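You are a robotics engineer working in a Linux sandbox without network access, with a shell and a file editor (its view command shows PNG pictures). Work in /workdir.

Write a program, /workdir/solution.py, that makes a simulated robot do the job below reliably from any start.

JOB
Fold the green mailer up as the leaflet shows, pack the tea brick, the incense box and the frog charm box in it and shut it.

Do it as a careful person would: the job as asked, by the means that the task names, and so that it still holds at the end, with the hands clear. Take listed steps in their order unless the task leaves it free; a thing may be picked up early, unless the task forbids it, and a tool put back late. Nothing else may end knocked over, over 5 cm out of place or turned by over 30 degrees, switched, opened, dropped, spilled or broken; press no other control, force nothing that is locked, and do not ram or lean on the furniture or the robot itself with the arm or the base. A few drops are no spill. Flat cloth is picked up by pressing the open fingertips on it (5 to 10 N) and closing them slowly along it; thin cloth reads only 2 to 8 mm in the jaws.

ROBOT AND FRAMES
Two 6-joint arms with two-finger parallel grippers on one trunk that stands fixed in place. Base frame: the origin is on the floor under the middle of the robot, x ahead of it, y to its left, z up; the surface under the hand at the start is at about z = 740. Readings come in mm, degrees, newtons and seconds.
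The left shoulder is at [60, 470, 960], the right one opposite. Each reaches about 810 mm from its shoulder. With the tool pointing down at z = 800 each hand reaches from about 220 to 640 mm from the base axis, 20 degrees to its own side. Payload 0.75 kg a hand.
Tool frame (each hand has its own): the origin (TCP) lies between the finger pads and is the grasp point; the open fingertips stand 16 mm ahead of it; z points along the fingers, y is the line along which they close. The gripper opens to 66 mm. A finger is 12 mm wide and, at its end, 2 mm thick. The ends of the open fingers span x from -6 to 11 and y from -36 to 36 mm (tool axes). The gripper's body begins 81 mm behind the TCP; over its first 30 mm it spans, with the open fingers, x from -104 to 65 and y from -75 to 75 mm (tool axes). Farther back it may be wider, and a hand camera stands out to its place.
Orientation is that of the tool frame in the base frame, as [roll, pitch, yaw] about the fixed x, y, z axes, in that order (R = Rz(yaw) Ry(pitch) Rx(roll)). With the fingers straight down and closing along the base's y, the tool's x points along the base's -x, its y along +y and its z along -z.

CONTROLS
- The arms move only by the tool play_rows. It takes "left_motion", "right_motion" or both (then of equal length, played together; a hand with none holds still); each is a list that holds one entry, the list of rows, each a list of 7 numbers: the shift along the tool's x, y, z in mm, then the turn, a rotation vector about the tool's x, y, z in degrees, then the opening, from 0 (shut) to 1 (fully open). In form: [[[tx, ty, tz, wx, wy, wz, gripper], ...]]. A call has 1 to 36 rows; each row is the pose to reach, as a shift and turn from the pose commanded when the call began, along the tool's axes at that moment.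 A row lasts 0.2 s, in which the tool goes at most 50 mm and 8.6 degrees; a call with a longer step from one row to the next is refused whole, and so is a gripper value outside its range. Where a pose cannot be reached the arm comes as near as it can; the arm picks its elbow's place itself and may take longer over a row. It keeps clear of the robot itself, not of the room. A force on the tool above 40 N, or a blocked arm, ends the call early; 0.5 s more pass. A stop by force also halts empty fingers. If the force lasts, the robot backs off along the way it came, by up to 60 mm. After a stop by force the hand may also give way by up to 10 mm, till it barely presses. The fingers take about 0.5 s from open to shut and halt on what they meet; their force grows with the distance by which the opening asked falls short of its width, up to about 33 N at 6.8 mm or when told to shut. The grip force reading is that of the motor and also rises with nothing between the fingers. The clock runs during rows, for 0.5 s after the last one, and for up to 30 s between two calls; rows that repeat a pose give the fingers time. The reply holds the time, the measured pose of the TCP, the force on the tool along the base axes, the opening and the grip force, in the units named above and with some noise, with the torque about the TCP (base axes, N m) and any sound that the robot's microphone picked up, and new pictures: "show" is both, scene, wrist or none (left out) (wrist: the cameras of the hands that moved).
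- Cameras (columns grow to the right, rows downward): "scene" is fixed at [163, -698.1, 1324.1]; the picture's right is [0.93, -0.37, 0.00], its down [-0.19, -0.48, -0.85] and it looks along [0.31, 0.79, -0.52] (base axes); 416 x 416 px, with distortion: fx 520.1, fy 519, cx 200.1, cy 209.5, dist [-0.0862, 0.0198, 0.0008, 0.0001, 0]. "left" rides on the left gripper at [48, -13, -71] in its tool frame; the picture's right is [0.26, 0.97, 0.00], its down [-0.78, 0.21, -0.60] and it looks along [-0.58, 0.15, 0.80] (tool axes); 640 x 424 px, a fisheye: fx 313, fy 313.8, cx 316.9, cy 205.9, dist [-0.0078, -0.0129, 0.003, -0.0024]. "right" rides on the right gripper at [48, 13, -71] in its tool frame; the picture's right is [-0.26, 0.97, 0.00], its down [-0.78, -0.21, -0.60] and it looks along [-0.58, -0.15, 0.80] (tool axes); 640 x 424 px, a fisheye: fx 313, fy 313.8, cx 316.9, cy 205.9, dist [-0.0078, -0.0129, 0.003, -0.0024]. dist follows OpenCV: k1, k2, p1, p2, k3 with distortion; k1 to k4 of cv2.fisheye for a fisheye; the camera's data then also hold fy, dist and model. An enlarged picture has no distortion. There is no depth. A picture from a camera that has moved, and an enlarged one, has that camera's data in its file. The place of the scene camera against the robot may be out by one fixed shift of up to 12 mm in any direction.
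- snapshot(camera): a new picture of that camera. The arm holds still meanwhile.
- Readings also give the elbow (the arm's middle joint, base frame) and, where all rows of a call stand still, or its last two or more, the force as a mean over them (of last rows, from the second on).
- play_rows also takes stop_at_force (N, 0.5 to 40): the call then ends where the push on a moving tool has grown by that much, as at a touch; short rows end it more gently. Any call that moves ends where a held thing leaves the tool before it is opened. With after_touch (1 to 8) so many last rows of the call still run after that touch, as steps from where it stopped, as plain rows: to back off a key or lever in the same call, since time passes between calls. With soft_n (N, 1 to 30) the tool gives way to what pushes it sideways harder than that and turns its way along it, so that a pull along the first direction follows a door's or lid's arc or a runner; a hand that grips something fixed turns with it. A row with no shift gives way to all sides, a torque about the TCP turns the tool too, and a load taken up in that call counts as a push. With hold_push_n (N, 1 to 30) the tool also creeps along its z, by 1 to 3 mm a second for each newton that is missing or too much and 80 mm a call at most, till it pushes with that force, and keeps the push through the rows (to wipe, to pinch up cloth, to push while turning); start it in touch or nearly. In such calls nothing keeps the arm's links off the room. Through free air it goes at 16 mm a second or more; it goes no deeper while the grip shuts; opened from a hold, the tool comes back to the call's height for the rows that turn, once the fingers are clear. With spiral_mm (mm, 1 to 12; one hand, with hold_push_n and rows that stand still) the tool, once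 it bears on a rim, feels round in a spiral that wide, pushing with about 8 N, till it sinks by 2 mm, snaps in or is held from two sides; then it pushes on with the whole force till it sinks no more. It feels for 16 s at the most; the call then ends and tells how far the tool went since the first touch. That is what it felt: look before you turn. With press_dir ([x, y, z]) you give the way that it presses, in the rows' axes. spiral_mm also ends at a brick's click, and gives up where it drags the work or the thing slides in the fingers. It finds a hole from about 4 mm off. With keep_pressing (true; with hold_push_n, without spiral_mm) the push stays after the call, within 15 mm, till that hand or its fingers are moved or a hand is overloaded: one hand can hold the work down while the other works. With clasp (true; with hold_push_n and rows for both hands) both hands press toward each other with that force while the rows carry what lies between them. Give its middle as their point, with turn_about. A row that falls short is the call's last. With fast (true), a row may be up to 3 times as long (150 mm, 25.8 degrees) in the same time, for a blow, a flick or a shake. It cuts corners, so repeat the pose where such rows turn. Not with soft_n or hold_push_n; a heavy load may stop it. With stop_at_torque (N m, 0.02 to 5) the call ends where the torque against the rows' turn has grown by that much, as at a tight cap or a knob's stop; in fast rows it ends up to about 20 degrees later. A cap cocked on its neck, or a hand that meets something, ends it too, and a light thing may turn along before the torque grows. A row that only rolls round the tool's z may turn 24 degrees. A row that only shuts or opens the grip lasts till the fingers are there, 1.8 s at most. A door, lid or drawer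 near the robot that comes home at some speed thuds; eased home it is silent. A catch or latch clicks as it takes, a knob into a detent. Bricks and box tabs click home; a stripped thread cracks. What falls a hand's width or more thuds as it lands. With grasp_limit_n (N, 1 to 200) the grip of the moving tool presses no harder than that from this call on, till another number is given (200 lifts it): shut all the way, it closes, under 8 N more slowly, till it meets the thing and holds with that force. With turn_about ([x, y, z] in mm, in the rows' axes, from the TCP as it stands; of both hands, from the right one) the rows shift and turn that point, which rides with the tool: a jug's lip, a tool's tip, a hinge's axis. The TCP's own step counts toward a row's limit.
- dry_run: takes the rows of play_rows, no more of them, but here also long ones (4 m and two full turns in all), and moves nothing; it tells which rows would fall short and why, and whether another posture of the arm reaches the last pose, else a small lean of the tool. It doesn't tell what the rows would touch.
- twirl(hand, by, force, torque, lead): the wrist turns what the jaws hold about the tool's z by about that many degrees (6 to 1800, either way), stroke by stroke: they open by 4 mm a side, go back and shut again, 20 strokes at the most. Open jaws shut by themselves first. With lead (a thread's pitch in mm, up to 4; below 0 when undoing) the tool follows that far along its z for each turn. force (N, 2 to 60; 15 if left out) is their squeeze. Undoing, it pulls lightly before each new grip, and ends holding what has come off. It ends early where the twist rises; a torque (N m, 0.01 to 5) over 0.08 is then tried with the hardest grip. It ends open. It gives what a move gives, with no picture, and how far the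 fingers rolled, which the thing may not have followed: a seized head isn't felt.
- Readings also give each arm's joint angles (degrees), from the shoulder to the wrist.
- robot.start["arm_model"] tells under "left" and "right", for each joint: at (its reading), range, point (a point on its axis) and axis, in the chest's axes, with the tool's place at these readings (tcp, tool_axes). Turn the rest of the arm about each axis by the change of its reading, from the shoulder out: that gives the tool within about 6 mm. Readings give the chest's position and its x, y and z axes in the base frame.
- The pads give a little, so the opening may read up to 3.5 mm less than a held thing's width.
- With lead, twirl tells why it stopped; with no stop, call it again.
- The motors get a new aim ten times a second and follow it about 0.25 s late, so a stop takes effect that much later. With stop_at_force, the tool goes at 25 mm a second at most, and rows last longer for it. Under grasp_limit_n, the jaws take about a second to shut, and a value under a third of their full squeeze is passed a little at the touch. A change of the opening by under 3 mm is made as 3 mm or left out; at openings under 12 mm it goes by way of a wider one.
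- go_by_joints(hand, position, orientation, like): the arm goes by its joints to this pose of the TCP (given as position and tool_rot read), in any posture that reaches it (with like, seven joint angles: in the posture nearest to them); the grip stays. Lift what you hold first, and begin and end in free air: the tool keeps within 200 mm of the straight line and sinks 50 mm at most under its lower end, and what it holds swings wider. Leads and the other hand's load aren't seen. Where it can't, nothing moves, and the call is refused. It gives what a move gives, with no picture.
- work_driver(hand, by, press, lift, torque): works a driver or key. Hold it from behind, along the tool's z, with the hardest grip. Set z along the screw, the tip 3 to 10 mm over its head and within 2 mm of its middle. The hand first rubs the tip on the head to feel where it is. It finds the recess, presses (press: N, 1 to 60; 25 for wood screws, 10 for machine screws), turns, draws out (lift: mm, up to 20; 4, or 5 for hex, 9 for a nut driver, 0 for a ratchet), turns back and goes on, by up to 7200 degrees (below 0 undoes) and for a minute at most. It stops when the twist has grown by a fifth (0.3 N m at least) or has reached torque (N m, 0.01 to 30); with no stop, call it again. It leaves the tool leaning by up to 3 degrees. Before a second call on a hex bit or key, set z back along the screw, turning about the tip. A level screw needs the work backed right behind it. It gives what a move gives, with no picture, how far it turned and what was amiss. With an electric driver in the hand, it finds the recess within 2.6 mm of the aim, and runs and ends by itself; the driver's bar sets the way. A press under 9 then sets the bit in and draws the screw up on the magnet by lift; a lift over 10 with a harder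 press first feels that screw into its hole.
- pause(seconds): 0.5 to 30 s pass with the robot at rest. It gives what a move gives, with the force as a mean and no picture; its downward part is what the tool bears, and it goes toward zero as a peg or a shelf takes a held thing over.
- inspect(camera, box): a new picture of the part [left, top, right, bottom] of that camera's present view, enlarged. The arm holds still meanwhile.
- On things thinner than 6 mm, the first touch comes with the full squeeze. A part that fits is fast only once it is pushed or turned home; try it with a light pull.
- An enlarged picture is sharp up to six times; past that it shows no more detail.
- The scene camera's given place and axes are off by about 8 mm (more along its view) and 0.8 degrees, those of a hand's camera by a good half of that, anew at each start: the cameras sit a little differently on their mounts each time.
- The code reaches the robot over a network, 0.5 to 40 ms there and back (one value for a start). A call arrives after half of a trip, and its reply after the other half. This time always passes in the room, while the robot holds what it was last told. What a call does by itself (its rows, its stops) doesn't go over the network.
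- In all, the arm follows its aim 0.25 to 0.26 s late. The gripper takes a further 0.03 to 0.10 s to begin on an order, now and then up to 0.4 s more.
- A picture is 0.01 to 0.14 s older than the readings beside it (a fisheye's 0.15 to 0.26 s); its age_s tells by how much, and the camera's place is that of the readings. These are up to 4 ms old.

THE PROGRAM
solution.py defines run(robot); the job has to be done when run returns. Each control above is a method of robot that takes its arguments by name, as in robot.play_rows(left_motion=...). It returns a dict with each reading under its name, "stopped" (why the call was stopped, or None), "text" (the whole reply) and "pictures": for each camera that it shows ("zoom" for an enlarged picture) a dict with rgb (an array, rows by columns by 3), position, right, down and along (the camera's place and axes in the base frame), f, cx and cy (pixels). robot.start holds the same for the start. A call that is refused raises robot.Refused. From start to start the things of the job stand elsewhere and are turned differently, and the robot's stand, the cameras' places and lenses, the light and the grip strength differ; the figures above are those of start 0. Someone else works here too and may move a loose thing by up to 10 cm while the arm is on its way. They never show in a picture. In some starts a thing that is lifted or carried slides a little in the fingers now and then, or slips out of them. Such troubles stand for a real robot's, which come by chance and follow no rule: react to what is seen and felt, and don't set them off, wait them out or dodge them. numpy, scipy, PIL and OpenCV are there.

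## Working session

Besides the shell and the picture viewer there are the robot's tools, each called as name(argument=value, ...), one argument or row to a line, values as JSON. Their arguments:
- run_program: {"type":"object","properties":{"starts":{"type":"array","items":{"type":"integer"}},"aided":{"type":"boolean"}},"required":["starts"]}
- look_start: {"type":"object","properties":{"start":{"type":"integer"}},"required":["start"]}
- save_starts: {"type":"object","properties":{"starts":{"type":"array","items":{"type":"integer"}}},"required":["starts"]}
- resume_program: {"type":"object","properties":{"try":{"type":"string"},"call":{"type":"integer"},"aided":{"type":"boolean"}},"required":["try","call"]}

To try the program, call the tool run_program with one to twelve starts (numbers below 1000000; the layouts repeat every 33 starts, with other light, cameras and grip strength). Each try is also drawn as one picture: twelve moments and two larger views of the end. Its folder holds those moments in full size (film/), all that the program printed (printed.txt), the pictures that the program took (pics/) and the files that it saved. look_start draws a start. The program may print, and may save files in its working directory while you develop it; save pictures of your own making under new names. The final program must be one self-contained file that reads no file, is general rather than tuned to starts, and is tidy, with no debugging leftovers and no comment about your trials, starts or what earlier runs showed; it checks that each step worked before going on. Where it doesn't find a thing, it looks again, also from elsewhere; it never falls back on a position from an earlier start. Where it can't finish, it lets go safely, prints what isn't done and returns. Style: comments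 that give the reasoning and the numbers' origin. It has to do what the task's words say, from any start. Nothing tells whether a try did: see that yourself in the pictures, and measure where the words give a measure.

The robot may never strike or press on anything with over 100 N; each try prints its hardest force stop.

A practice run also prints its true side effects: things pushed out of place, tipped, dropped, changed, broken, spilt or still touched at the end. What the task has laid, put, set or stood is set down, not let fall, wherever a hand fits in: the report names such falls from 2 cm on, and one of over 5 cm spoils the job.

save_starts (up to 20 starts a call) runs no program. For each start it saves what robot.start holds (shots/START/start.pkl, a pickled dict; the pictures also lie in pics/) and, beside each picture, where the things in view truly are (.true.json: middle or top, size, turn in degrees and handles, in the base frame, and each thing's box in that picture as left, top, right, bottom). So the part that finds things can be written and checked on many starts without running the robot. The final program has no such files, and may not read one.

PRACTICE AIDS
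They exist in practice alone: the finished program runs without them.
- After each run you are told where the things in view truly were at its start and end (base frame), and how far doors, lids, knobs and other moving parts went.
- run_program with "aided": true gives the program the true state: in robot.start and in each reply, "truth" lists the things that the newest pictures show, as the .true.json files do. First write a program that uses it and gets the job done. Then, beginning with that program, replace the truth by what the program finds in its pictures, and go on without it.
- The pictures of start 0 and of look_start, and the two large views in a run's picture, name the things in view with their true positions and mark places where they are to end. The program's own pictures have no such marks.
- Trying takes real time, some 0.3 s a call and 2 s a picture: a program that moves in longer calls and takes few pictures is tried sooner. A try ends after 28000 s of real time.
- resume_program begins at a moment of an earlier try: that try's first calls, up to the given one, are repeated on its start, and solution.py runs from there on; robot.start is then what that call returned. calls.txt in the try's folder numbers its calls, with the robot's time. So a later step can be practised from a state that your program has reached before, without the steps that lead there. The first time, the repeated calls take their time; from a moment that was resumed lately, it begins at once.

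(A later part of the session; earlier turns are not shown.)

```bash
cd /workdir && dev/tr.sh 084_start1 | tail -32; echo; dev/tr.sh 081_start1 | grep -A22 "mark fold_ears" | cut -c1-150; cd src; python3 dry.py t3.py | cut -c1-150
```

```text
331 # standing the back wall up -1 stage 0 [0] m 402 3 1 
342    there at 44 117 116 miss 1.9 1.0 3.0 F -2 1 0 gap 0.0 | oF 2 1 22 | back=93 lid=3 W-=8
347 # standing the back wall up -1 stage 1 [1] m 402 3 1 back=87 lid=2
347 # sides 1 stage 0 [0, 0, 0] m 402 3 1 
366    loaded at 21 207 4 miss -1.1 4.3 -0.9 F -2 7 11 gap 38.4 | oF 0 -3 30 | 
367    up at 17 150 71 miss -4.4 -2.7 -2.6 F 0 -1 -1 gap 0.0 | oF 1 -3 29 | I+=20
372 # sides 1 stage 1 [1, 0, 0] m 402 2 0 W-=1
374    cam at -10 144 52 miss 0.1 1.9 -1.4 F 0 0 0 gap 46.4 | oF -1 -2 28 | I+=15
375    pinched at -9 165 50 miss 0.8 -0.0 0.4 F 0 -1 -1 gap 0.0 | oF -1 -2 28 | 
382    pulled at -11 106 115 miss -1.0 0.3 -0.3 F -3 3 -2 gap 0.0 | oF 5 6 22 | 
386 # sides 1 stage 2 [1, 1, 0] m 403 3 0 
397    front held at -39 206 236 miss 2.1 -0.1 1.5 F 0 -0 0 gap 63.7 | oF -1 2 10 | front=90 back=84
401    stood at 1 89 74 miss 0.0 1.0 -1.0 F 0 -1 0 gap 29.1 | oF -0 1 11 | 
402    caught at -1 77 71 miss -2.5 1.1 -1.1 F -1 1 -1 gap 33.0 | oF -1 0 11 | 
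403    over at 1 71 54 miss -0.8 1.3 -1.2 F 1 0 -2 gap 43.8 | oF -1 1 11 | 
404    over at 0 73 42 miss -0.2 0.6 0.6 F -1 2 -1 gap 37.8 | oF -1 1 11 | 
405    over at 0 81 28 miss 0.4 0.8 -1.5 F -0 1 -2 gap 23.0 | oF -2 0 10 | 
406    over at 2 82 26 miss 1.5 -1.3 -0.1 F 1 -1 -1 gap 16.3 | oF -1 0 11 | 
407    squeezed at 1 82 27 miss 1.2 -1.5 0.3 F 2 -2 -1 gap 2.2 | oF -1 -0 11 | BE+=93
408    down at 1 83 26 miss 1.3 0.0 -0.5 F 3 -1 21 gap 2.2 | oF 2 4 8 | BE+=91
420    12 at -1 85 64 miss -1.4 2.3 -5.9 F 0 -0 1 gap 0.0 | oF -0 0 10 | FE+=91 BE+=87
421    21 at -6 90 52 miss -6.0 7.4 -17.7 F 1 -2 1 gap 0.0 | oF -0 1 10 | 
422    27 at -10 95 44 miss -9.8 11.5 -25.6 F 0 0 2 gap 0.0 | oF -0 -0 10 | 
424      side True 0
427 # sides 1 stage 2 [1, 1, 1] m 400 4 1 
429 TROUBLE IndexError('list index out of range') ['trial:1829', 'make_sides:1693', 'achieve:1619', '<lambda>:1698', 'roll_side:1273', 'go:711']

330 == mark fold_ears t 962.4
330 # sides 1 stage 0 [0, 0, 0, 0] m 402 3 1 
348    loaded at 23 208 4 miss -0.4 5.9 -1.1 F -1 13 9 gap 33.9 | oF -0 -7 23 | 
349    up at 21 154 69 miss -1.8 -3.8 -1.3 F 1 -2 1 gap 0.6 | oF 0 -7 23 | I+=42
354 # sides 1 stage 1 [1, 0, 0, 0] m 402 2 0 
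364    cam at -12 148 50 miss -1.6 1.7 -0.6 F -1 1 -1 gap 45.8 | oF 4 4 25 | S+=5 T+=7 I+=66
365    pinched at -9 168 49 miss 1.3 -1.4 1.6 F 2 -2 -0 gap 1.9 | oF 4 3 25 | S+=7
366    pulled at -11 122 105 miss -0.9 1.3 -4.4 F 1 0 -5 gap 1.9 | oF 2 3 26 | S+=62 T+=0 I+=28
370 # sides 1 stage 2 [1, 1, 0, 0] m 402 3 1 S+=28
381    front held at -39 207 236 miss 0.2 -0.2 1.0 F 1 -0 -1 gap 65.9 | oF -1 3 7 | front=90
385    stop at -9 68 87 miss 1.3 0.9 1.2 F 0 1 1 gap 0.0 | oF -1 1 7 | S+=90 T+=10 I+=64
389    ironed at -20 52 71 miss -10.0 -6.4 -2.3 F 0 -5 16 gap 0.0 | oF -0 2 6 | back=76 BE+=127 S+=83 I+=103
392 # sides 1 stage 3 [1, 1, 1, 0] m 400 1 1 back=74 BE+=91 S+=39
395    stood at 2 96 65 miss -0.4 0.4 3.4 F -3 4 1 gap 65.9 | oF 0 1 7 | S+=90 T+=7 I+=89
396 ! ['stopped in row 21 (left hand): the held thing left the tool; the commanded pose is now the measured one']
399    over at 3 82 32 miss 2.6 -1.6 6.2 F -1 2 2 gap 14.1 | oF -2 -5 8 | T+=50 I+=122
400    squeezed at 4 83 31 miss 3.5 0.0 5.7 F 1 1 9 gap 9.6 | oF -0 -1 6 | FE+=90 T+=55
401    down at 0 85 20 miss 0.5 1.4 -5.4 F 5 -5 16 gap 8.3 | oF -2 -1 7 | T+=58
408 # sides 1 stage 3 [1, 1, 1, 1] m 400 2 1 BE+=87 I+=70
411    stood at 3 97 62 miss 0.2 1.7 0.1 F -2 1 0 gap 65.9 | oF -1 -1 8 | BE+=92 S+=70 T+=35 I+=78
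414 TROUBLE Trouble('a move was cut short: stopped in row 18 (left hand): the force on the tool passed its limit at 44 N (the readings are from after 
427 # sides 1 stage 2 [1, 1, 1, 2] m 403 2 1 FE+=92 BE+=94 S+=51 T+=14 I+=70
432    front held at -37 208 236 miss 0.0 0.7 1.2 F 1 1 1 gap 64.0 | oF 1 1 7 | back=84
0 28 lid 14 deck 92 low 97 [('42 31 100 38 35 -167', 23), ('42 31 100 -142 -35 13', 35)]
0 35 lid 13 deck 90 low 83 [('40 31 104 -126 -33 -4', 33)]
0 42 lid 13 deck 88 low 69 [('37 32 108 72 34 158', 32), ('37 32 108 -108 -34 -22', 34)]
-6 28 lid 21 deck 81 low 93 [('44 29 104 37 27 -168', 22), ('44 29 104 -143 -27 12', 27)]
-6 35 lid 21 deck 80 low 79 [('41 29 108 59 26 169', 21), ('41 29 108 -121 -26 -11', 26)]
-6 42 lid 21 deck 80 low 65 [('39 30 111 79 29 147', 29), ('39 30 111 -101 -29 -33', 29)]
-12 28 lid 30 deck 71 low 89 [('46 28 108 36 19 -169', 19), ('46 28 108 -144 -19 11', 19)]
-12 35 lid 29 deck 71 low 75 [('43 28 111 67 19 159', 19), ('43 28 111 -113 -19 -21', 19)]
-12 42 lid 28 deck 71 low 61 [('41 29 114 91 24 133', 24), ('41 29 114 -89 -24 -47', 24)]
-30 0 lid 14 deck 81 low 46 [('56 43 90 -43 37 -91', 37), ('56 43 90 137 -37 89', 37)]
-30 8 lid 12 deck 80 low 42 [('53 40 97 -48 25 -88', 25), ('53 40 97 132 -25 92', 25)]
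-38 0 lid 28 deck 78 low 23 [('58 43 94 -60 37 -74', 37), ('58 43 94 120 -37 106', 37)]
-38 8 lid 26 deck 76 low 20 [('56 41 101 -73 27 -63', 27), ('56 41 101 107 -27 117', 27)]
-44 0 lid 38 deck 80 low 6 [('60 44 96 -72 39 -61', 39), ('60 44 96 108 -39 119', 39)]
-44 8 lid 36 deck 80 low 3 [('58 42 103 -87 31 -48', 31), ('58 42 103 93 -31 132', 31)]
layout 22 ok cpu 0 sim 0 calls 0
```

```bash
cd /workdir/src && python3 - <<'E'
import re
g=open('g_fold.py').read()
a=g.index('    def roll_strokes(self):'); b=g.index('    def roll_side(self):')
g=g[:a]+'''    def roll_strokes(self):
        """Poses in which the inner finger stands the side up and takes the inner wall down into the box, while the
        outer one comes in behind the side wall.

        Of the two creases at the top, the one that gives first takes most of the bend, and the tab goes home only if
        that is shared. So the finger bears close to the fold till the first crease is square, and slides away from
        it, so that its friction helps."""
        def pose(side, top, inner, reach, lean, clear, force):
            shape = list(zip(SIDE_CREASES, (side, top, inner)))
            point = self.spot(('inner', 1), vec(-12, INNER + reach, -1), shape)
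            outside = self.spot(('side', 1), vec(-12, TOP, -clear), shape)
            push = force * self.placed(('inner', 1), shape)[0] @ vec(0, .4, 1)
            return finger_at(point, turn(-6 * Y) @ upright(180, 0, lean), Y, np.clip((outside - point)[1] / cos(lean) / 66, 0, 1), push)

        def through(*keys):
            return [pose(*a + k * (b - a)) for a, b in zip(keys, keys[1:]) for k in steps(0, 1, 6 / np.abs(b - a).max())]
        first = vec(self.fold(('side', 1)) - 5, self.fold(('top', 1)), self.fold(('inner', 1)), 11, 15, 15, 0)
        keys = [vec(90, 10, 55, 12, 26, 15, 2.5), vec(90, 14, 75, 13, 26, 6, 6), vec(90, 50, 62, 15, 26, 1.5, 4),
                vec(90, 90, 64, 19, 24, 1.5, 5), vec(90, 80, 84, 34, 12, 1.5, 2), vec(90, 72, 104, 44, 0, 1.5, 0)]
        start = pose(*first)
        return [start.moved(vec(0, 42, 75)), start.moved(42 * Y), start, *through(first, keys[0])], [
            through(a, b) for a, b in zip(keys, keys[1:])]

'''+g[b:]
g=g.replace('''            rise, roll = self.roll_strokes()
            self.hold_front(self.sweep(arm, rise + roll + [roll[-1].moved(90 * UP, grip=.5)]), force=14)
        rise, roll = self.roll_strokes()
        self.approach(arm, rise + roll)
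        self.go(arm, *rise[:-6], speed=10)
        self.peek('stood')
        self.go(arm, *rise[-6:], speed=10)
        self.peek('caught')
        for k in range(0, len(roll), 6):
            self.go(arm, *roll[k:k + 6], speed=10)
            self.peek('over')
''','''            rise, parts = self.roll_strokes()
            roll = sum(parts, [])
            self.hold_front(self.sweep(arm, rise + roll + [roll[-1].moved(90 * UP, grip=.5)]), force=14)
        rise, parts = self.roll_strokes()
        roll = sum(parts, [])
        self.approach(arm, rise + roll)
        self.go(arm, *rise, speed=10)
        self.peek('stood')
        for part in parts:
            self.go(arm, *part, speed=4)
            self.peek('over')
''')
g=g.replace('''        self.expect({**dict.fromkeys(flap.creases, set_after(80)), crease: set_after(top)})''','''        self.expect({**dict.fromkeys(flap.creases, set_after(80) / len(flap.creases)), crease: set_after(top)})''')
open('g_fold.py','w').write(g)
j=open('j_plan.py').read()
j=j.replace("INNER_FLAP, 72, [(12, 10), (6, 0), (6, -20), (0, -20)], 4 + .6 * n)","INNER_FLAP, 66, [(12, 10), (6, 0), (6, -20), (0, -20)], 10 + 2 * n)")
j=j.replace("Flap([('top', 1)], ('inner', 1), (-10, INNER_END)), ('side', 1), 75,","Flap([('inner', 1)], ('inner', 1), (-10, INNER_END)), ('side', 1), 70,")
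open('j_plan.py','w').write(j)
c=open('c_card.py').read()
c=c.replace("INNER_FLAP = Flap([('top', 1)]","INNER_FLAP = Flap([('inner', 1)]")
open('c_card.py','w').write(c)
z=open('z_dev.py').read()
z=z.replace('''        if not s.T: return
        t=s.T['green mailer']; F=''','''        if not s.T: return
        if s.__dict__.get('zooming'): s.zoom(s.own,s.spot(('top',1),vec(0,TOP,0),{('side',1):90}) if tag in('stood','over','squeezed','down',12,21,27) else None)
        t=s.T['green mailer']; F=''')
z=z.replace('''    def true_item(s,item):''','''    def zoom(s,a,point,half=60):
        P=s.robot.start['pictures'].get(a.name) or s.__dict__.get('pic',{}).get(a.name)
        tcp,R=a.pose(a.q); p=s.mailer.origin+s.frame@(s.where(a).at if point is None else point)
        cam=dict(position=tcp+R@vec(48,-13*a.sign,-71),right=R@vec(.26*a.sign,.97,0),down=R@vec(-.78,.21*a.sign,-.6),along=R@vec(-.58,.15*a.sign,.8),f=313,cx=317,cy=206,model='fisheye',dist=[0,0,0,0])
        u,v=np.clip(project(cam,p)[0],(half,half),(640-half,424-half)); s.call('inspect',camera=a.name,box=[int(u-half),int(v-half),int(u+half),int(v+half)])
    def true_item(s,item):''').replace("        P=s.robot.start['pictures'].get(a.name) or s.__dict__.get('pic',{}).get(a.name)\n","")
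z=z.replace('''    def see_mailer(s,views): s.log[-1]['use']=('mailer',len(views)); s.cheat()''','''    def see_mailer(s,views):
        s.log[-1]['use']=('mailer',len(views)); s.cheat()
        if s.__dict__.get('zooming'):
            s.zoom(views[0][0] if len(views)==1 else s.own,s.spot(('top',1),vec(0,TOP,0)),25); s.mailer=s.mailer.changed(s.true_folds(0))''')
open('z_dev.py','w').write(z)
E
cat > t2.py <<'E'
def trial(b):
    if not b.T and 'STATE' not in globals():
        b.mailer=Mailer(*SQUARE_PLACE,{'front':70,'back':76,'lid':0,'tuck':15,**{(w+' ear',s):92 for w in('front','back') for s in(1,-1)}}); b.station=SQUARE_PLACE
    b.zooming=True
    old=b.roll_side
    def once():
        old()
        if b.side not in b.locked: raise KeyError('stop')
    b.roll_side=once
    for step in(b.make_sides,b.pack,b.close_lid)[:1]:
        step(); b.mark(step.__name__)
E
python3 dry.py t2.py | cut -c1-150 | grep -v "pin\|press"; ST=081/fold_ears ./mk.sh t2.py
```

```text
      ease/deck/hand/table/leaf/low y left [ 67 163  50 202 207   0] right [ 67 163  50 201 207   0]
# standing the back wall up 1 0 [0] t 6.6
     choose (210, 0) 28.3
      ease/deck/hand/table/leaf/low y right [ 37  71  50  80 159 -63] left [ 17 175  50  74  32   0]
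# standing the back wall up 1 1 [1] t 51.1
# raising the side walls and rolling them in 1 0 [0, 0, 0] t 51.1
     choose (90, 0) 32.0
      ease/deck/hand/table/leaf/low y right [ 29  71  50  80 153 -63] left [  33  122   37   77  131 -266]
# raising the side walls and rolling them in 1 1 [1, 0, 0] t 105.2
     choose (-90, 0) 31.8
      ease/deck/hand/table/leaf/low y right [ 29  77  50  80 153 -63] left [  32  151   45   67  118 -263]
# raising the side walls and rolling them in 1 2 [1, 1, 0] t 139.3
     choose (90, 0, -46) 14.4
     side True 32
      ease/deck/hand/table/leaf/low y right [ 15  42  50  56 153 -63] left [  29   77   22   92  181 -108]
# raising the side walls and rolling them in 1 3 [1, 1, 1] t 256.5
# raising the side walls and rolling them in -1 0 [0, 0, 0] t 256.5
     choose (90, 0) 32.0
      ease/deck/hand/table/leaf/low y left [ 21  54  50  80 153 -23] right [  33  121   37   77  131 -266]
# raising the side walls and rolling them in -1 1 [1, 0, 0] t 316.7
     choose (-90, 0) 31.8
      ease/deck/hand/table/leaf/low y left [ 29  77  50  80 153 -63] right [  32  151   45   67  118 -263]
# raising the side walls and rolling them in -1 2 [1, 1, 0] t 359.9
     choose (90, 0, -40) 15.6
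     side True 31
      ease/deck/hand/table/leaf/low y left [ 29  64  46  79 153 -63] right [  29   77   13   92  181 -108]
# raising the side walls and rolling them in -1 3 [1, 1, 1] t 473.5
layout 22 ok cpu 15 sim 474 calls 155081_start0 ['fold_ears 334']
081_start1 ['fold_ears 330']
081_start17 ['fold_ears 302']
081_start23 ['fold_ears 299']
081_start26 ['fold_ears 320']
081_start3 ['fold_ears 332']
081_start7 ['fold_ears 369']
```

resume_program(
  try="081_start1",
  call=330,
  aided=true,
)

```text
start 1: the program ran to its end; ended at 1196 s after 102 calls; force stops 0; side effects: post box front is still touched; picture: runs/085_start1/film.png
truly, at the start (base frame, mm): green mailer middle [355.0, 115.0, 741.0], turned -117.0 degrees; tea brick middle [559.0, 344.0, 748.0], turned 152.0 degrees; green mailer inside top [358.0, 113.0, 743.0], turned -117.0 degrees; incense box middle [499.0, -146.0, 748.0], turned -55.0 degrees; frog charm box middle [588.0, -175.0, 748.0], turned -116.0 degrees; green mailer right lid wing middle [457.0, -50.0, 741.0], turned to 0.0 degrees (shut 90.0, open 0.0); green mailer right back ear middle [380.0, -18.0, 741.0], turned to 0.0 degrees (shut 90.0, open 0.0); green mailer right inner wall middle [267.0, -59.0, 741.0], turned to -0.0 degrees (shut 90.0, open 0.0); green mailer right wall top middle [284.0, -27.0, 741.0], turned to -0.0 degrees (shut 90.0, open 0.0); green mailer right outer wall middle [300.0, 6.0, 741.0], turned to -0.0 degrees (shut 90.0, open 0.0); green mailer lid middle [504.0, 40.0, 741.0], turned to -0.0 degrees (shut 90.0, open 0.0); green mailer back wall middle [430.0, 77.0, 741.0], turned to -0.0 degrees (shut 90.0, open 0.0); green mailer left front ear middle [329.0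, 248.0, 741.0], turned to -0.0 degrees (shut 90.0, open 0.0); green mailer left outer wall middle [410.0, 224.0, 741.0], turned to -0.0 degrees (shut 90.0, open 0.0); green mailer tuck flap middle [574.0, 5.0, 741.0], turned to -0.0 degrees (shut 90.0, open 0.0); green mailer left wall top middle [426.0, 257.0, 741.0], turned to -0.0 degrees (shut 90.0, open 0.0)
truly, at the end (base frame, mm): green mailer middle [398.0, 7.0, 742.0], turned -88.0 degrees; tea brick middle [559.0, 344.0, 748.0], turned 152.0 degrees; incense box middle [504.0, -286.0, 748.0], turned 1.0 degrees; frog charm box middle [292.0, -268.0, 748.0], turned -90.0 degrees; green mailer front wall middle [348.0, 5.0, 775.0], turned to 89.8 degrees (shut 90.0, open 0.0); green mailer right front ear middle [372.0, -78.0, 774.0], turned to 92.7 degrees (shut 90.0, open 0.0); green mailer right back ear middle [432.0, -77.0, 775.0], turned to 91.4 degrees (shut 90.0, open 0.0); green mailer right outer wall middle [402.0, -115.0, 742.0], turned to 0.5 degrees (shut 90.0, open 0.0); green mailer back wall middle [452.0, 8.0, 775.0], turned to 84.7 degrees (shut 90.0, open 0.0); green mailer lid middle [459.0, 9.0, 857.0], turned to 1.1 degrees (shut 90.0, open 0.0); green mailer left front ear middle [368.0, 91.0, 774.0], turned to 89.2 degrees (shut 90.0, open 0.0); green mailer right lid wing middle [461.0, -93.0, 856.0], turned to 1.4 degrees (shut 90.0, open 0.0); green mailer right wall top middle [403.0, -152.0, 742.0], turned to 0.2 degrees (shut 90.0, open 0.0); green mailer left inner wall middle [395.0, 108.0, 817.0], turned to 41.8 degrees (shut 90.0, open 0.0); green mailer left back ear middle [427.0, 93.0, 775.0], turned to 88.3 degrees (shut 90.0, open 0.0); green mailer left outer wall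 middle [395.0, 117.0, 768.0], turned to 50.7 degrees (shut 90.0, open 0.0)
truly, parts that move: green mailer right lid wing turns from 90 (shut) to 0 (open) degrees: 0 at the start, 0 to 8.2 on the way, 1.4 at the end; green mailer right back ear turns from 90 (shut) to 0 (open) degrees: 0 at the start, 0 to 91.5 on the way, 91.4 at the end; green mailer right inner wall turns from 90 (shut) to 0 (open) degrees: -0 at the start, -0 to 0.1 on the way, 0.1 at the end; green mailer right wall top turns from 90 (shut) to 0 (open) degrees: -0 at the start, -0 to 0.2 on the way, 0.2 at the end; green mailer right outer wall turns from 90 (shut) to 0 (open) degrees: -0 at the start, -0 to 1.8 on the way, 0.5 at the end; green mailer lid turns from 90 (shut) to 0 (open) degrees: -0 at the start, -0 to 3.4 on the way, 1.1 at the end; green mailer back wall turns from 90 (shut) to 0 (open) degrees: -0 at the start, -0 to 92.7 on the way, 84.7 at the end; green mailer left front ear turns from 90 (shut) to 0 (open) degrees: -0 at the start, -0 to 92.3 on the way, 89.2 at the end
FAIL 432 KeyError('stop')
```

```bash
cd /workdir && dev/tr.sh 085_start1 | tail -32; ls runs/085_start1/pics | grep zoom | grep png | tr '\n' ' '
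```

```text
332 # standing the back wall up -1 stage 0 [0] m 402 3 1 
345    there at 44 116 117 miss 2.0 0.5 3.8 F 1 0 1 gap 0.0 | oF 4 4 20 | back=93 lid=3 W-=8
351 # standing the back wall up -1 stage 1 [1] m 402 2 1 back=87 lid=2
351 # sides 1 stage 0 [0, 0, 0] m 402 2 1 
371    loaded at 22 205 5 miss -0.8 3.2 -0.4 F -2 13 10 gap 43.2 | oF -2 -9 22 | 
373    up at 17 156 61 miss -6.6 -6.2 -4.2 F -2 6 0 gap 3.2 | oF 2 -4 28 | S+=14 T+=52 I+=20
379 # sides 1 stage 1 [1, 0, 0] m 402 3 0 S+=0 W-=2
382    cam at -11 150 46 miss -1.1 2.1 -0.4 F -1 2 -1 gap 46.1 | oF 0 1 24 | S+=8 T+=43
384    pinched at -11 164 46 miss -0.8 -7.0 2.9 F 5 -9 -0 gap 1.9 | oF -2 -2 19 | S+=12 T+=42 I+=23
386    pulled at -15 114 103 miss -4.5 0.6 -10.3 F -0 0 -10 gap 1.9 | oF -2 -2 25 | m 400.2 6.0 1.2 2.0 S+=69 T+=13 I+=6 S-=2
391 # sides 1 stage 2 [1, 1, 0] m 399 5 1 S+=32
404    front held at -33 204 236 miss 0.4 -0.3 1.2 F 0 -0 0 gap 63.7 | oF -0 3 10 | front=90 back=84
410    stood at -14 92 73 miss -2.4 1.4 -2.5 F -1 3 1 gap 31.4 | oF 0 0 10 | S+=90 T+=40 I+=13
412    over at -14 87 70 miss -2.5 1.8 -2.3 F 1 2 3 gap 24.0 | oF 0 -0 11 | T+=61 I+=15
414    over at -14 81 61 miss -2.6 1.3 -2.6 F -1 1 4 gap 24.3 | oF 1 2 10 | T+=92 I+=19
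416    over at -13 83 46 miss -1.6 2.1 -1.6 F -0 -2 4 gap 23.0 | oF 1 1 11 | T+=95 I+=63
418    over at -14 82 36 miss -2.3 1.2 0.7 F -1 2 -0 gap 23.0 | oF -0 0 11 | FE+=89 I+=68
420    over at -14 80 34 miss -1.6 -3.8 7.2 F -2 1 4 gap 19.2 | oF -0 0 11 | 
422    squeezed at -13 80 34 miss -1.4 -3.9 7.3 F -3 1 -0 gap 19.2 | oF 1 1 10 | I+=70
424    down at -13 80 34 miss -0.7 -3.9 6.8 F 2 -4 27 gap 19.2 | oF 2 3 8 | T+=93
432 TROUBLE KeyError('stop') ['trial:1842', 'make_sides:1692', 'achieve:1618', '<lambda>:1697', 'once:1839']
383_zoom.png 391_zoom.png 396_zoom.png 402_zoom.png 414_zoom.png 424_zoom.png 426_zoom.png 432_zoom.png 435_zoom.png 437_zoom.png 439_zoom.png 444_zoom.png 452_zoom.png 458_zoom.png 460_zoom.png 464_zoom.png 466_zoom.png 468_zoom.png 470_zoom.png 472_zoom.png 474_zoom.png 476_zoom.png 478_zoom.png 487_zoom.png 
```

```bash
cd /workdir && RUN=085 dev/v.sh 4 400 'pics/4[67]?_zoom.png' && ls runs/085_start1/film | head -20
```

```text
00_962s.png
01_962s.png
02_1014s.png
03_1014s.png
04_1069s.png
05_1069s.png
06_1126s.png
07_1126s.png
08_1186s.png
09_1186s.png
10_1196s.png
11_1196s.png
```

View /workdir/tmp/s.png

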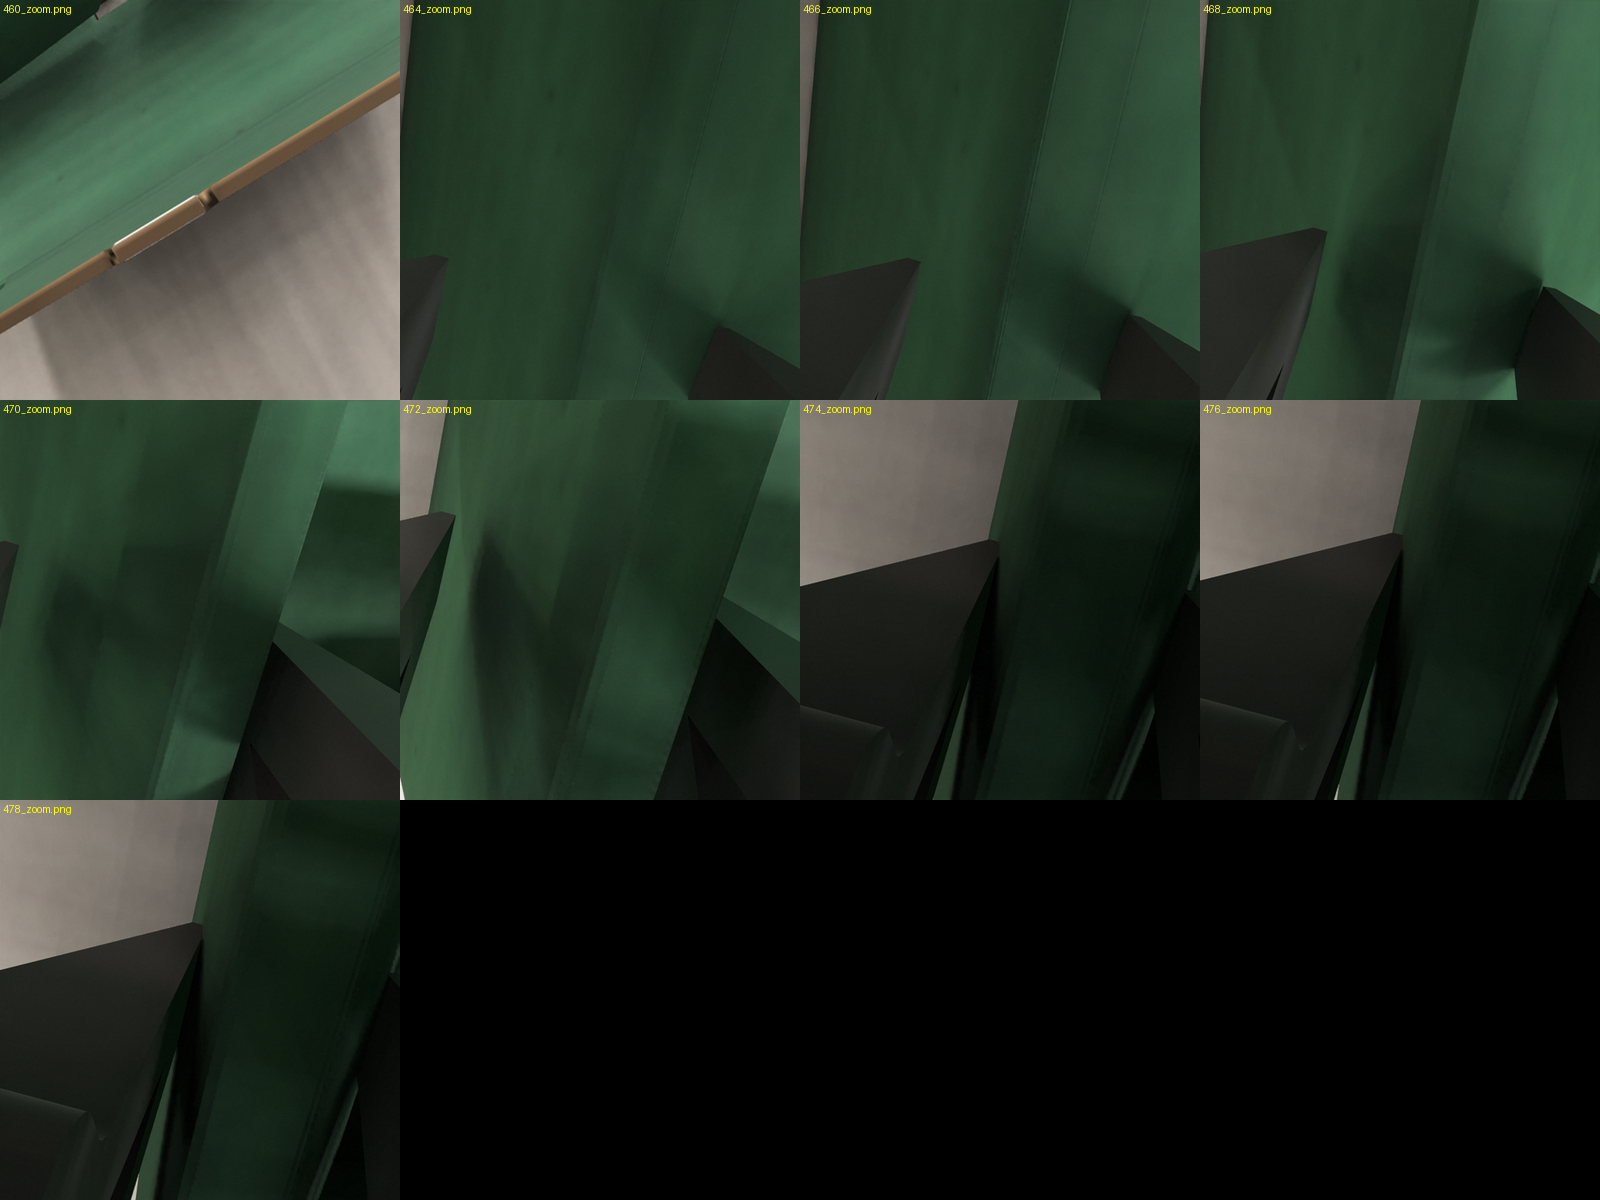

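```bash
cd /workdir/src
python3 - <<'E'
g=open('g_fold.py').read()
a=g.index('    def lift_by('); b=g.index('    # -- The front and back walls')
g=g[:a]+'''    def lift_by(self, flap, crease, top, holds, last_lean):
        """Pinches a raised flap and pulls the panels that it hangs on up by it, about `crease`."""
        arm, first = self.own, self.fold(*flap.creases) - 10
        shares = np.maximum([self.fold(name) for name in flap.creases], 1)
        angles = [self.fold(crease), *steps(self.fold(crease), top, 5)]
        leans = np.interp(angles, (0, top / 2, top), (10, 5, last_lean))
        shapes = [{crease: a, **dict(zip(flap.creases, (90 - lean - a) * shares / shares.sum()))} for a, lean in zip(angles, leans)]
        grasp = vec(*flap.edge, CARD / 2) - 24 * flap.way

        def strokes(stance):
            grab = self.cam(flap, stance, [first, *steps(first, 80, 4)], [(30, 80), (22, 10)], 24, .7)
            return grab, [Pose(self.spot(flap.panel, grasp, shape), flap.tool(stance, lean)) for shape, lean in zip(shapes, leans)]
        grab, pull = self.choose(arm, {stance: strokes(stance) for stance in STANCES})
        self.pin(holds[0], grab)
        self.approach(arm, grab + pull)
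        self.go(arm, *grab[1:], speed=10)
        self.peek('cam')
        self.go(arm, *[finger_at(pull[0].at + 1.5 * flap.way, pull[0].axes, -flap.way, g) for g in (.6, .5, .4, .3, .2, .1, 0, 0)])
        self.expect(shapes[0])
        self.peek('pinched')
        self.pin(holds[1], pull, shapes[::3], stay=True)
        self.go(arm, *pull, speed=12)
        self.peek('pulled')
        rest = pull[int(len(pull) * .6)]
        self.go(arm, *pull[:int(len(pull) * .6):-1], rest, rest.moved(grip=.8), rest.moved(grip=.8))
        self.go(arm, rest.moved(60 * UP, grip=.8))
        self.expect({**{name: shapes[0][name] / 2 for name in flap.creases}, crease: set_after(top)})

'''+g[b:]
g=g.replace("point = self.spot(('inner', 1), vec(-12, INNER + reach, -1), shape)","point = self.spot(('inner', 1), vec(reach / 5 - 14, INNER + reach, -1), shape)")
g=g.replace("""            return finger_at(point, turn(-6 * Y) @ upright(180, 0, lean), Y, np.clip((outside - point)[1] / cos(lean) / 66, 0, 1), push)
""","""            gap = max((outside - point) @ vec(0, cos(lean), -sin(lean)), (outside - point)[1] / cos(lean))
            return finger_at(point, turn(-6 * Y) @ upright(180, 0, lean), Y, np.clip(gap / 66, 0, 1), push)
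""")
g=g.replace("""vec(90, 90, 64, 19, 24, 1.5, 5), vec(90, 80, 84, 34, 12, 1.5, 2), vec(90, 72, 104, 44, 0, 1.5, 0)]""",
"""vec(90, 85, 64, 19, 24, 1.5, 4), vec(90, 80, 75, 57, -5, 1.5, 0), vec(90, 70, 108, 57, -5, -3, 0)]""")
g=g.replace("""        clamp = roll[-1].moved(grip=0)
""","""        clamp = Pose((-3, 85, 15), turn(-6 * Y) @ upright(180))
""")
g=g.replace("""        self.go(arm, *[clamp] * 4, grasp_limit_n=15)
        self.peek('squeezed')
        self.go(arm, *(clamp.moved(push=-force * UP) for force in (10, 18, 24, 28, 28)))""","""        self.go(arm, *[roll[-1].moved(grip=0)] * 3)
        self.peek('squeezed')
        self.go(arm, *[clamp] * 4, grasp_limit_n=10)
        self.peek('squeezed')
        self.go(arm, *(clamp.moved(push=-force * UP) for force in (10, 18, 22, 22)))""")
open('g_fold.py','w').write(g)
j=open('j_plan.py').read()
j=j.replace("Flap([('inner', 1)], ('inner', 1), (-10, INNER_END))","Flap(SIDE_CREASES[1:], ('inner', 1), (-10, INNER_END))")
open('j_plan.py','w').write(j)
c=open('c_card.py').read()
c=c.replace("INNER_FLAP = Flap([('inner', 1)]","INNER_FLAP = Flap(SIDE_CREASES[1:]")
open('c_card.py','w').write(c)
d=open('dry.py').read()
if 'def peek(' not in d:
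    d=d.replace("    def see_mailer(s,v): pass","    def peek(s,tag=''):\n        if V>1: s.report_stage(tag,'','')\n    def see_mailer(s,v): pass")
    open('dry.py','w').write(d)
E
V=2 python3 dry.py t2.py | cut -c1-150 | grep -v "pin\|press" | grep -A1 -E "choose \(90, 0, -|# (stood|over|squeezed|down|front held|12|21)" | grep -v "^--" | tail -52 | paste - - | cut -c1-150
```

```text
     choose (90, 0, -46) 14.4	      ease/deck/hand/table/leaf/low y right [ 17  42  50  56 153 -63]
# front held 1   t 166.9	      ease/deck/hand/table/leaf/low y left [ 28  81  50 109 191   0]
# stood 1   t 183.8	      ease/deck/hand/table/leaf/low y left [ 29  87  50 113 196   0]
# over 1   t 185.7	      ease/deck/hand/table/leaf/low y left [ 29  85  50 105 191   0]
# over 1   t 188.0	      ease/deck/hand/table/leaf/low y left [ 29  82  50  94 185 -93]
# over 1   t 190.3	      ease/deck/hand/table/leaf/low y left [  30   82   36   95  169 -102]
# over 1   t 194.0	      ease/deck/hand/table/leaf/low y left [  39   85   37   91  166 -105]
# over 1   t 196.3	      ease/deck/hand/table/leaf/low y left [ 40  85  43  91 166 -98]
# squeezed 1   t 198.0	      ease/deck/hand/table/leaf/low y left [  43   85   50   98  167 -102]
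# squeezed 1   t 199.9	      ease/deck/hand/table/leaf/low y left [  43   85   50   98  167 -102]
# down 1   t 201.8	      ease/deck/hand/table/leaf/low y left [  43   85   22   98  167 -118]
# 12 1   t 233.9	      ease/deck/hand/table/leaf/low y left [ 43  87  50 138 192   0]
# 21 1   t 235.4	     side True 33
     choose (90, 0, -46) 14.0	      ease/deck/hand/table/leaf/low y left [ 31  64  50  68 153 -63]
# front held -1   t 385.7	      ease/deck/hand/table/leaf/low y right [ 28  81  50 109 191   0]
# stood -1   t 402.6	      ease/deck/hand/table/leaf/low y right [ 29  87  50 113 196   0]
# over -1   t 404.5	      ease/deck/hand/table/leaf/low y right [ 29  85  50 105 191   0]
# over -1   t 406.8	      ease/deck/hand/table/leaf/low y right [ 29  82  50  94 185 -93]
# over -1   t 409.1	      ease/deck/hand/table/leaf/low y right [  31   82   36   95  169 -102]
# over -1   t 412.8	      ease/deck/hand/table/leaf/low y right [  39   85   37   91  166 -105]
# over -1   t 415.1	      ease/deck/hand/table/leaf/low y right [ 40  85  43  91 166 -98]
# squeezed -1   t 416.8	      ease/deck/hand/table/leaf/low y right [  43   85   50   98  167 -101]
# squeezed -1   t 418.7	      ease/deck/hand/table/leaf/low y right [  43   85   50   98  167 -101]
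# down -1   t 420.6	      ease/deck/hand/table/leaf/low y right [  43   85   22   98  167 -118]
# 12 -1   t 453.1	      ease/deck/hand/table/leaf/low y right [ 43  87  50 138 192   0]
# 21 -1   t 454.6	     side True 32
```

```bash
cd /workdir/src && ST=081/fold_ears ./mk.sh t2.py 2>/dev/null
```

```text
(no output)
```

resume_program(
  try="081_start1",
  call=330,
  aided=true,
)

```text
start 1: the program ran to its end; ended at 1249 s after 130 calls; force stops 0; side effects: none; picture: runs/086_start1/film.png
truly, at the start (base frame, mm): green mailer middle [355.0, 115.0, 741.0], turned -117.0 degrees; tea brick middle [559.0, 344.0, 748.0], turned 152.0 degrees; green mailer inside top [358.0, 113.0, 743.0], turned -117.0 degrees; incense box middle [499.0, -146.0, 748.0], turned -55.0 degrees; frog charm box middle [588.0, -175.0, 748.0], turned -116.0 degrees; green mailer right lid wing middle [457.0, -50.0, 741.0], turned to 0.0 degrees (shut 90.0, open 0.0); green mailer right back ear middle [380.0, -18.0, 741.0], turned to 0.0 degrees (shut 90.0, open 0.0); green mailer right inner wall middle [267.0, -59.0, 741.0], turned to -0.0 degrees (shut 90.0, open 0.0); green mailer right wall top middle [284.0, -27.0, 741.0], turned to -0.0 degrees (shut 90.0, open 0.0); green mailer right outer wall middle [300.0, 6.0, 741.0], turned to -0.0 degrees (shut 90.0, open 0.0); green mailer lid middle [504.0, 40.0, 741.0], turned to -0.0 degrees (shut 90.0, open 0.0); green mailer back wall middle [430.0, 77.0, 741.0], turned to -0.0 degrees (shut 90.0, open 0.0); green mailer left front ear middle [329.0, 248.0, 741.0], turned to -0.0 degrees (shut 90.0, open 0.0); green mailer left outer wall middle [410.0, 224.0, 741.0], turned to -0.0 degrees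 (shut 90.0, open 0.0); green mailer tuck flap middle [574.0, 5.0, 741.0], turned to -0.0 degrees (shut 90.0, open 0.0); green mailer left wall top middle [426.0, 257.0, 741.0], turned to -0.0 degrees (shut 90.0, open 0.0)
truly, at the end (base frame, mm): green mailer middle [401.0, 2.0, 741.0], turned -89.0 degrees; tea brick middle [559.0, 344.0, 748.0], turned 152.0 degrees; green mailer inside top [405.0, 2.0, 743.0], turned -89.0 degrees; incense box middle [504.0, -286.0, 748.0], turned 1.0 degrees; frog charm box middle [292.0, -268.0, 748.0], turned -90.0 degrees; green mailer left lid wing middle [451.0, 104.0, 857.0], turned to 0.1 degrees (shut 90.0, open 0.0); green mailer right lid wing middle [454.0, -99.0, 857.0], turned to 1.4 degrees (shut 90.0, open 0.0); green mailer left wall top middle [399.0, 87.0, 809.0], turned to 88.0 degrees (shut 90.0, open 0.0); green mailer tuck flap middle [451.0, 3.0, 936.0], turned to 6.0 degrees (shut 90.0, open 0.0); green mailer right inner wall middle [404.0, -193.0, 742.0], turned to 0.1 degrees (shut 90.0, open 0.0); green mailer left outer wall middle [399.0, 90.0, 775.0], turned to 89.6 degrees (shut 90.0, open 0.0); green mailer right front ear middle [374.0, -83.0, 773.0], turned to 92.7 degrees (shut 90.0, open 0.0); green mailer right wall top middle [404.0, -157.0, 742.0], turned to 0.2 degrees (shut 90.0, open 0.0); green mailer left inner wall middle [399.0, 83.0, 776.0], turned to 91.4 degrees (shut 90.0, open 0.0); green mailer left back ear middle [428.0, 87.0, 774.0], turned to 89.4 degrees (shut 90.0, open 0.0); green mailer right back ear middle [431.0, -82.0, 774.0], turned to 91.4 degrees (shut 90.0, open 0.0)
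truly, parts that move: green mailer right lid wing turns from 90 (shut) to 0 (open) degrees: 0 at the start, 0 to 8.2 on the way, 1.4 at the end; green mailer right back ear turns from 90 (shut) to 0 (open) degrees: 0 at the start, 0 to 91.5 on the way, 91.4 at the end; green mailer right inner wall turns from 90 (shut) to 0 (open) degrees: -0 at the start, -0 to 0.1 on the way, 0.1 at the end; green mailer right wall top turns from 90 (shut) to 0 (open) degrees: -0 at the start, -0 to 0.2 on the way, 0.2 at the end; green mailer right outer wall turns from 90 (shut) to 0 (open) degrees: -0 at the start, -0 to 0.2 on the way, 0.1 at the end; green mailer lid turns from 90 (shut) to 0 (open) degrees: -0 at the start, -0 to 3.4 on the way, 1 at the end; green mailer back wall turns from 90 (shut) to 0 (open) degrees: -0 at the start, -0 to 92.7 on the way, 88.5 at the end; green mailer left front ear turns from 90 (shut) to 0 (open) degrees: -0 at the start, -0 to 93.1 on the way, 89.4 at the end
FAIL 460 AttributeError("Can't get local object 'trial.<locals>.once'")
```

```bash
cd /workdir; dev/tr.sh 086_start1 | tail -n +4
```

```text
351 # sides 1 stage 0 [0, 0, 0] m 402 2 1 
373    loaded at 20 207 5 miss -1.0 4.1 -0.5 F -2 14 12 gap 39.4 | oF -2 -9 26 | 
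375    up at 14 152 65 miss -7.4 -10.2 -3.5 F 1 -1 -1 gap 0.0 | oF -2 -10 28 | I+=28
381 # sides 1 stage 1 [1, 0, 0] m 402 2 0 W-=2
384    cam at -10 150 50 miss -0.3 3.2 -1.4 F -2 3 -1 gap 46.7 | oF 2 1 29 | S+=8 T+=10 I+=55
386    pinched at -9 167 49 miss 0.8 -2.4 1.6 F 6 -6 0 gap 1.9 | oF -0 0 29 | S+=11 I+=58
388    pulled at -12 114 104 miss -2.3 1.9 -9.0 F -2 1 -12 gap 1.9 | oF -0 1 29 | S+=70 T+=-0 I+=20
393 # sides 1 stage 2 [1, 1, 0] m 401 3 1 S+=32
406    front held at -37 205 237 miss 0.2 -1.5 1.9 F -0 0 1 gap 63.7 | oF 1 1 10 | front=90 back=84
412    stood at -13 94 74 miss -1.8 3.2 -1.5 F -2 6 1 gap 30.1 | oF -1 0 11 | S+=90 T+=11 I+=47
414    over at -13 86 70 miss -2.2 0.9 -2.9 F -3 4 4 gap 24.0 | oF -0 1 10 | T+=46 I+=49
416    over at -13 82 62 miss -2.2 2.1 -2.3 F -2 2 2 gap 24.3 | oF 1 1 10 | S+=88 T+=72
418    over at -12 84 45 miss -2.6 3.2 -3.8 F 0 -1 1 gap 25.0 | oF 0 1 10 | FE+=89 T+=87 I+=70
420    over at -4 73 23 miss -1.1 -1.8 2.7 F -1 -1 -0 gap 40.3 | oF -1 1 10 | T+=90 I+=61
421 ! ['stopped in row 8 (left hand): the held thing left the tool; the commanded pose is now the measured one']
425    over at -0 83 20 miss 2.6 -1.9 5.6 F 0 -1 -0 gap 14.1 | oF -3 -5 13 | S+=90 T+=70 I+=108
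427    squeezed at 0 83 20 miss 3.0 -1.1 5.7 F 2 0 2 gap 8.6 | oF -3 -5 14 | I+=112
429    squeezed at 0 83 20 miss 3.5 -1.9 4.7 F 5 -5 4 gap 8.6 | oF -3 -5 13 | 
431    down at -1 84 16 miss 1.8 -1.4 0.7 F 6 -8 12 gap 9.0 | oF -2 -1 11 | T+=77 I+=103
443 ! ['heard: click']
445    12 at 0 82 73 miss 0.4 -1.1 2.5 F 3 -1 9 gap 0.0 | oF -1 -1 13 | back=88 T+=81 I+=98
447    21 at 0 82 72 miss 0.0 -1.1 1.9 F 5 -5 13 gap 0.0 | oF 0 -1 13 | T+=88 I+=92
449      side True 1
460 # sides 1 stage 3 [1, 1, 1] m 400 2 1 
460 TROUBLE AttributeError("Can't get local object 'trial.<locals>.once'") ['trial:1839', 'make_sides:1695', 'mark:1766']
```

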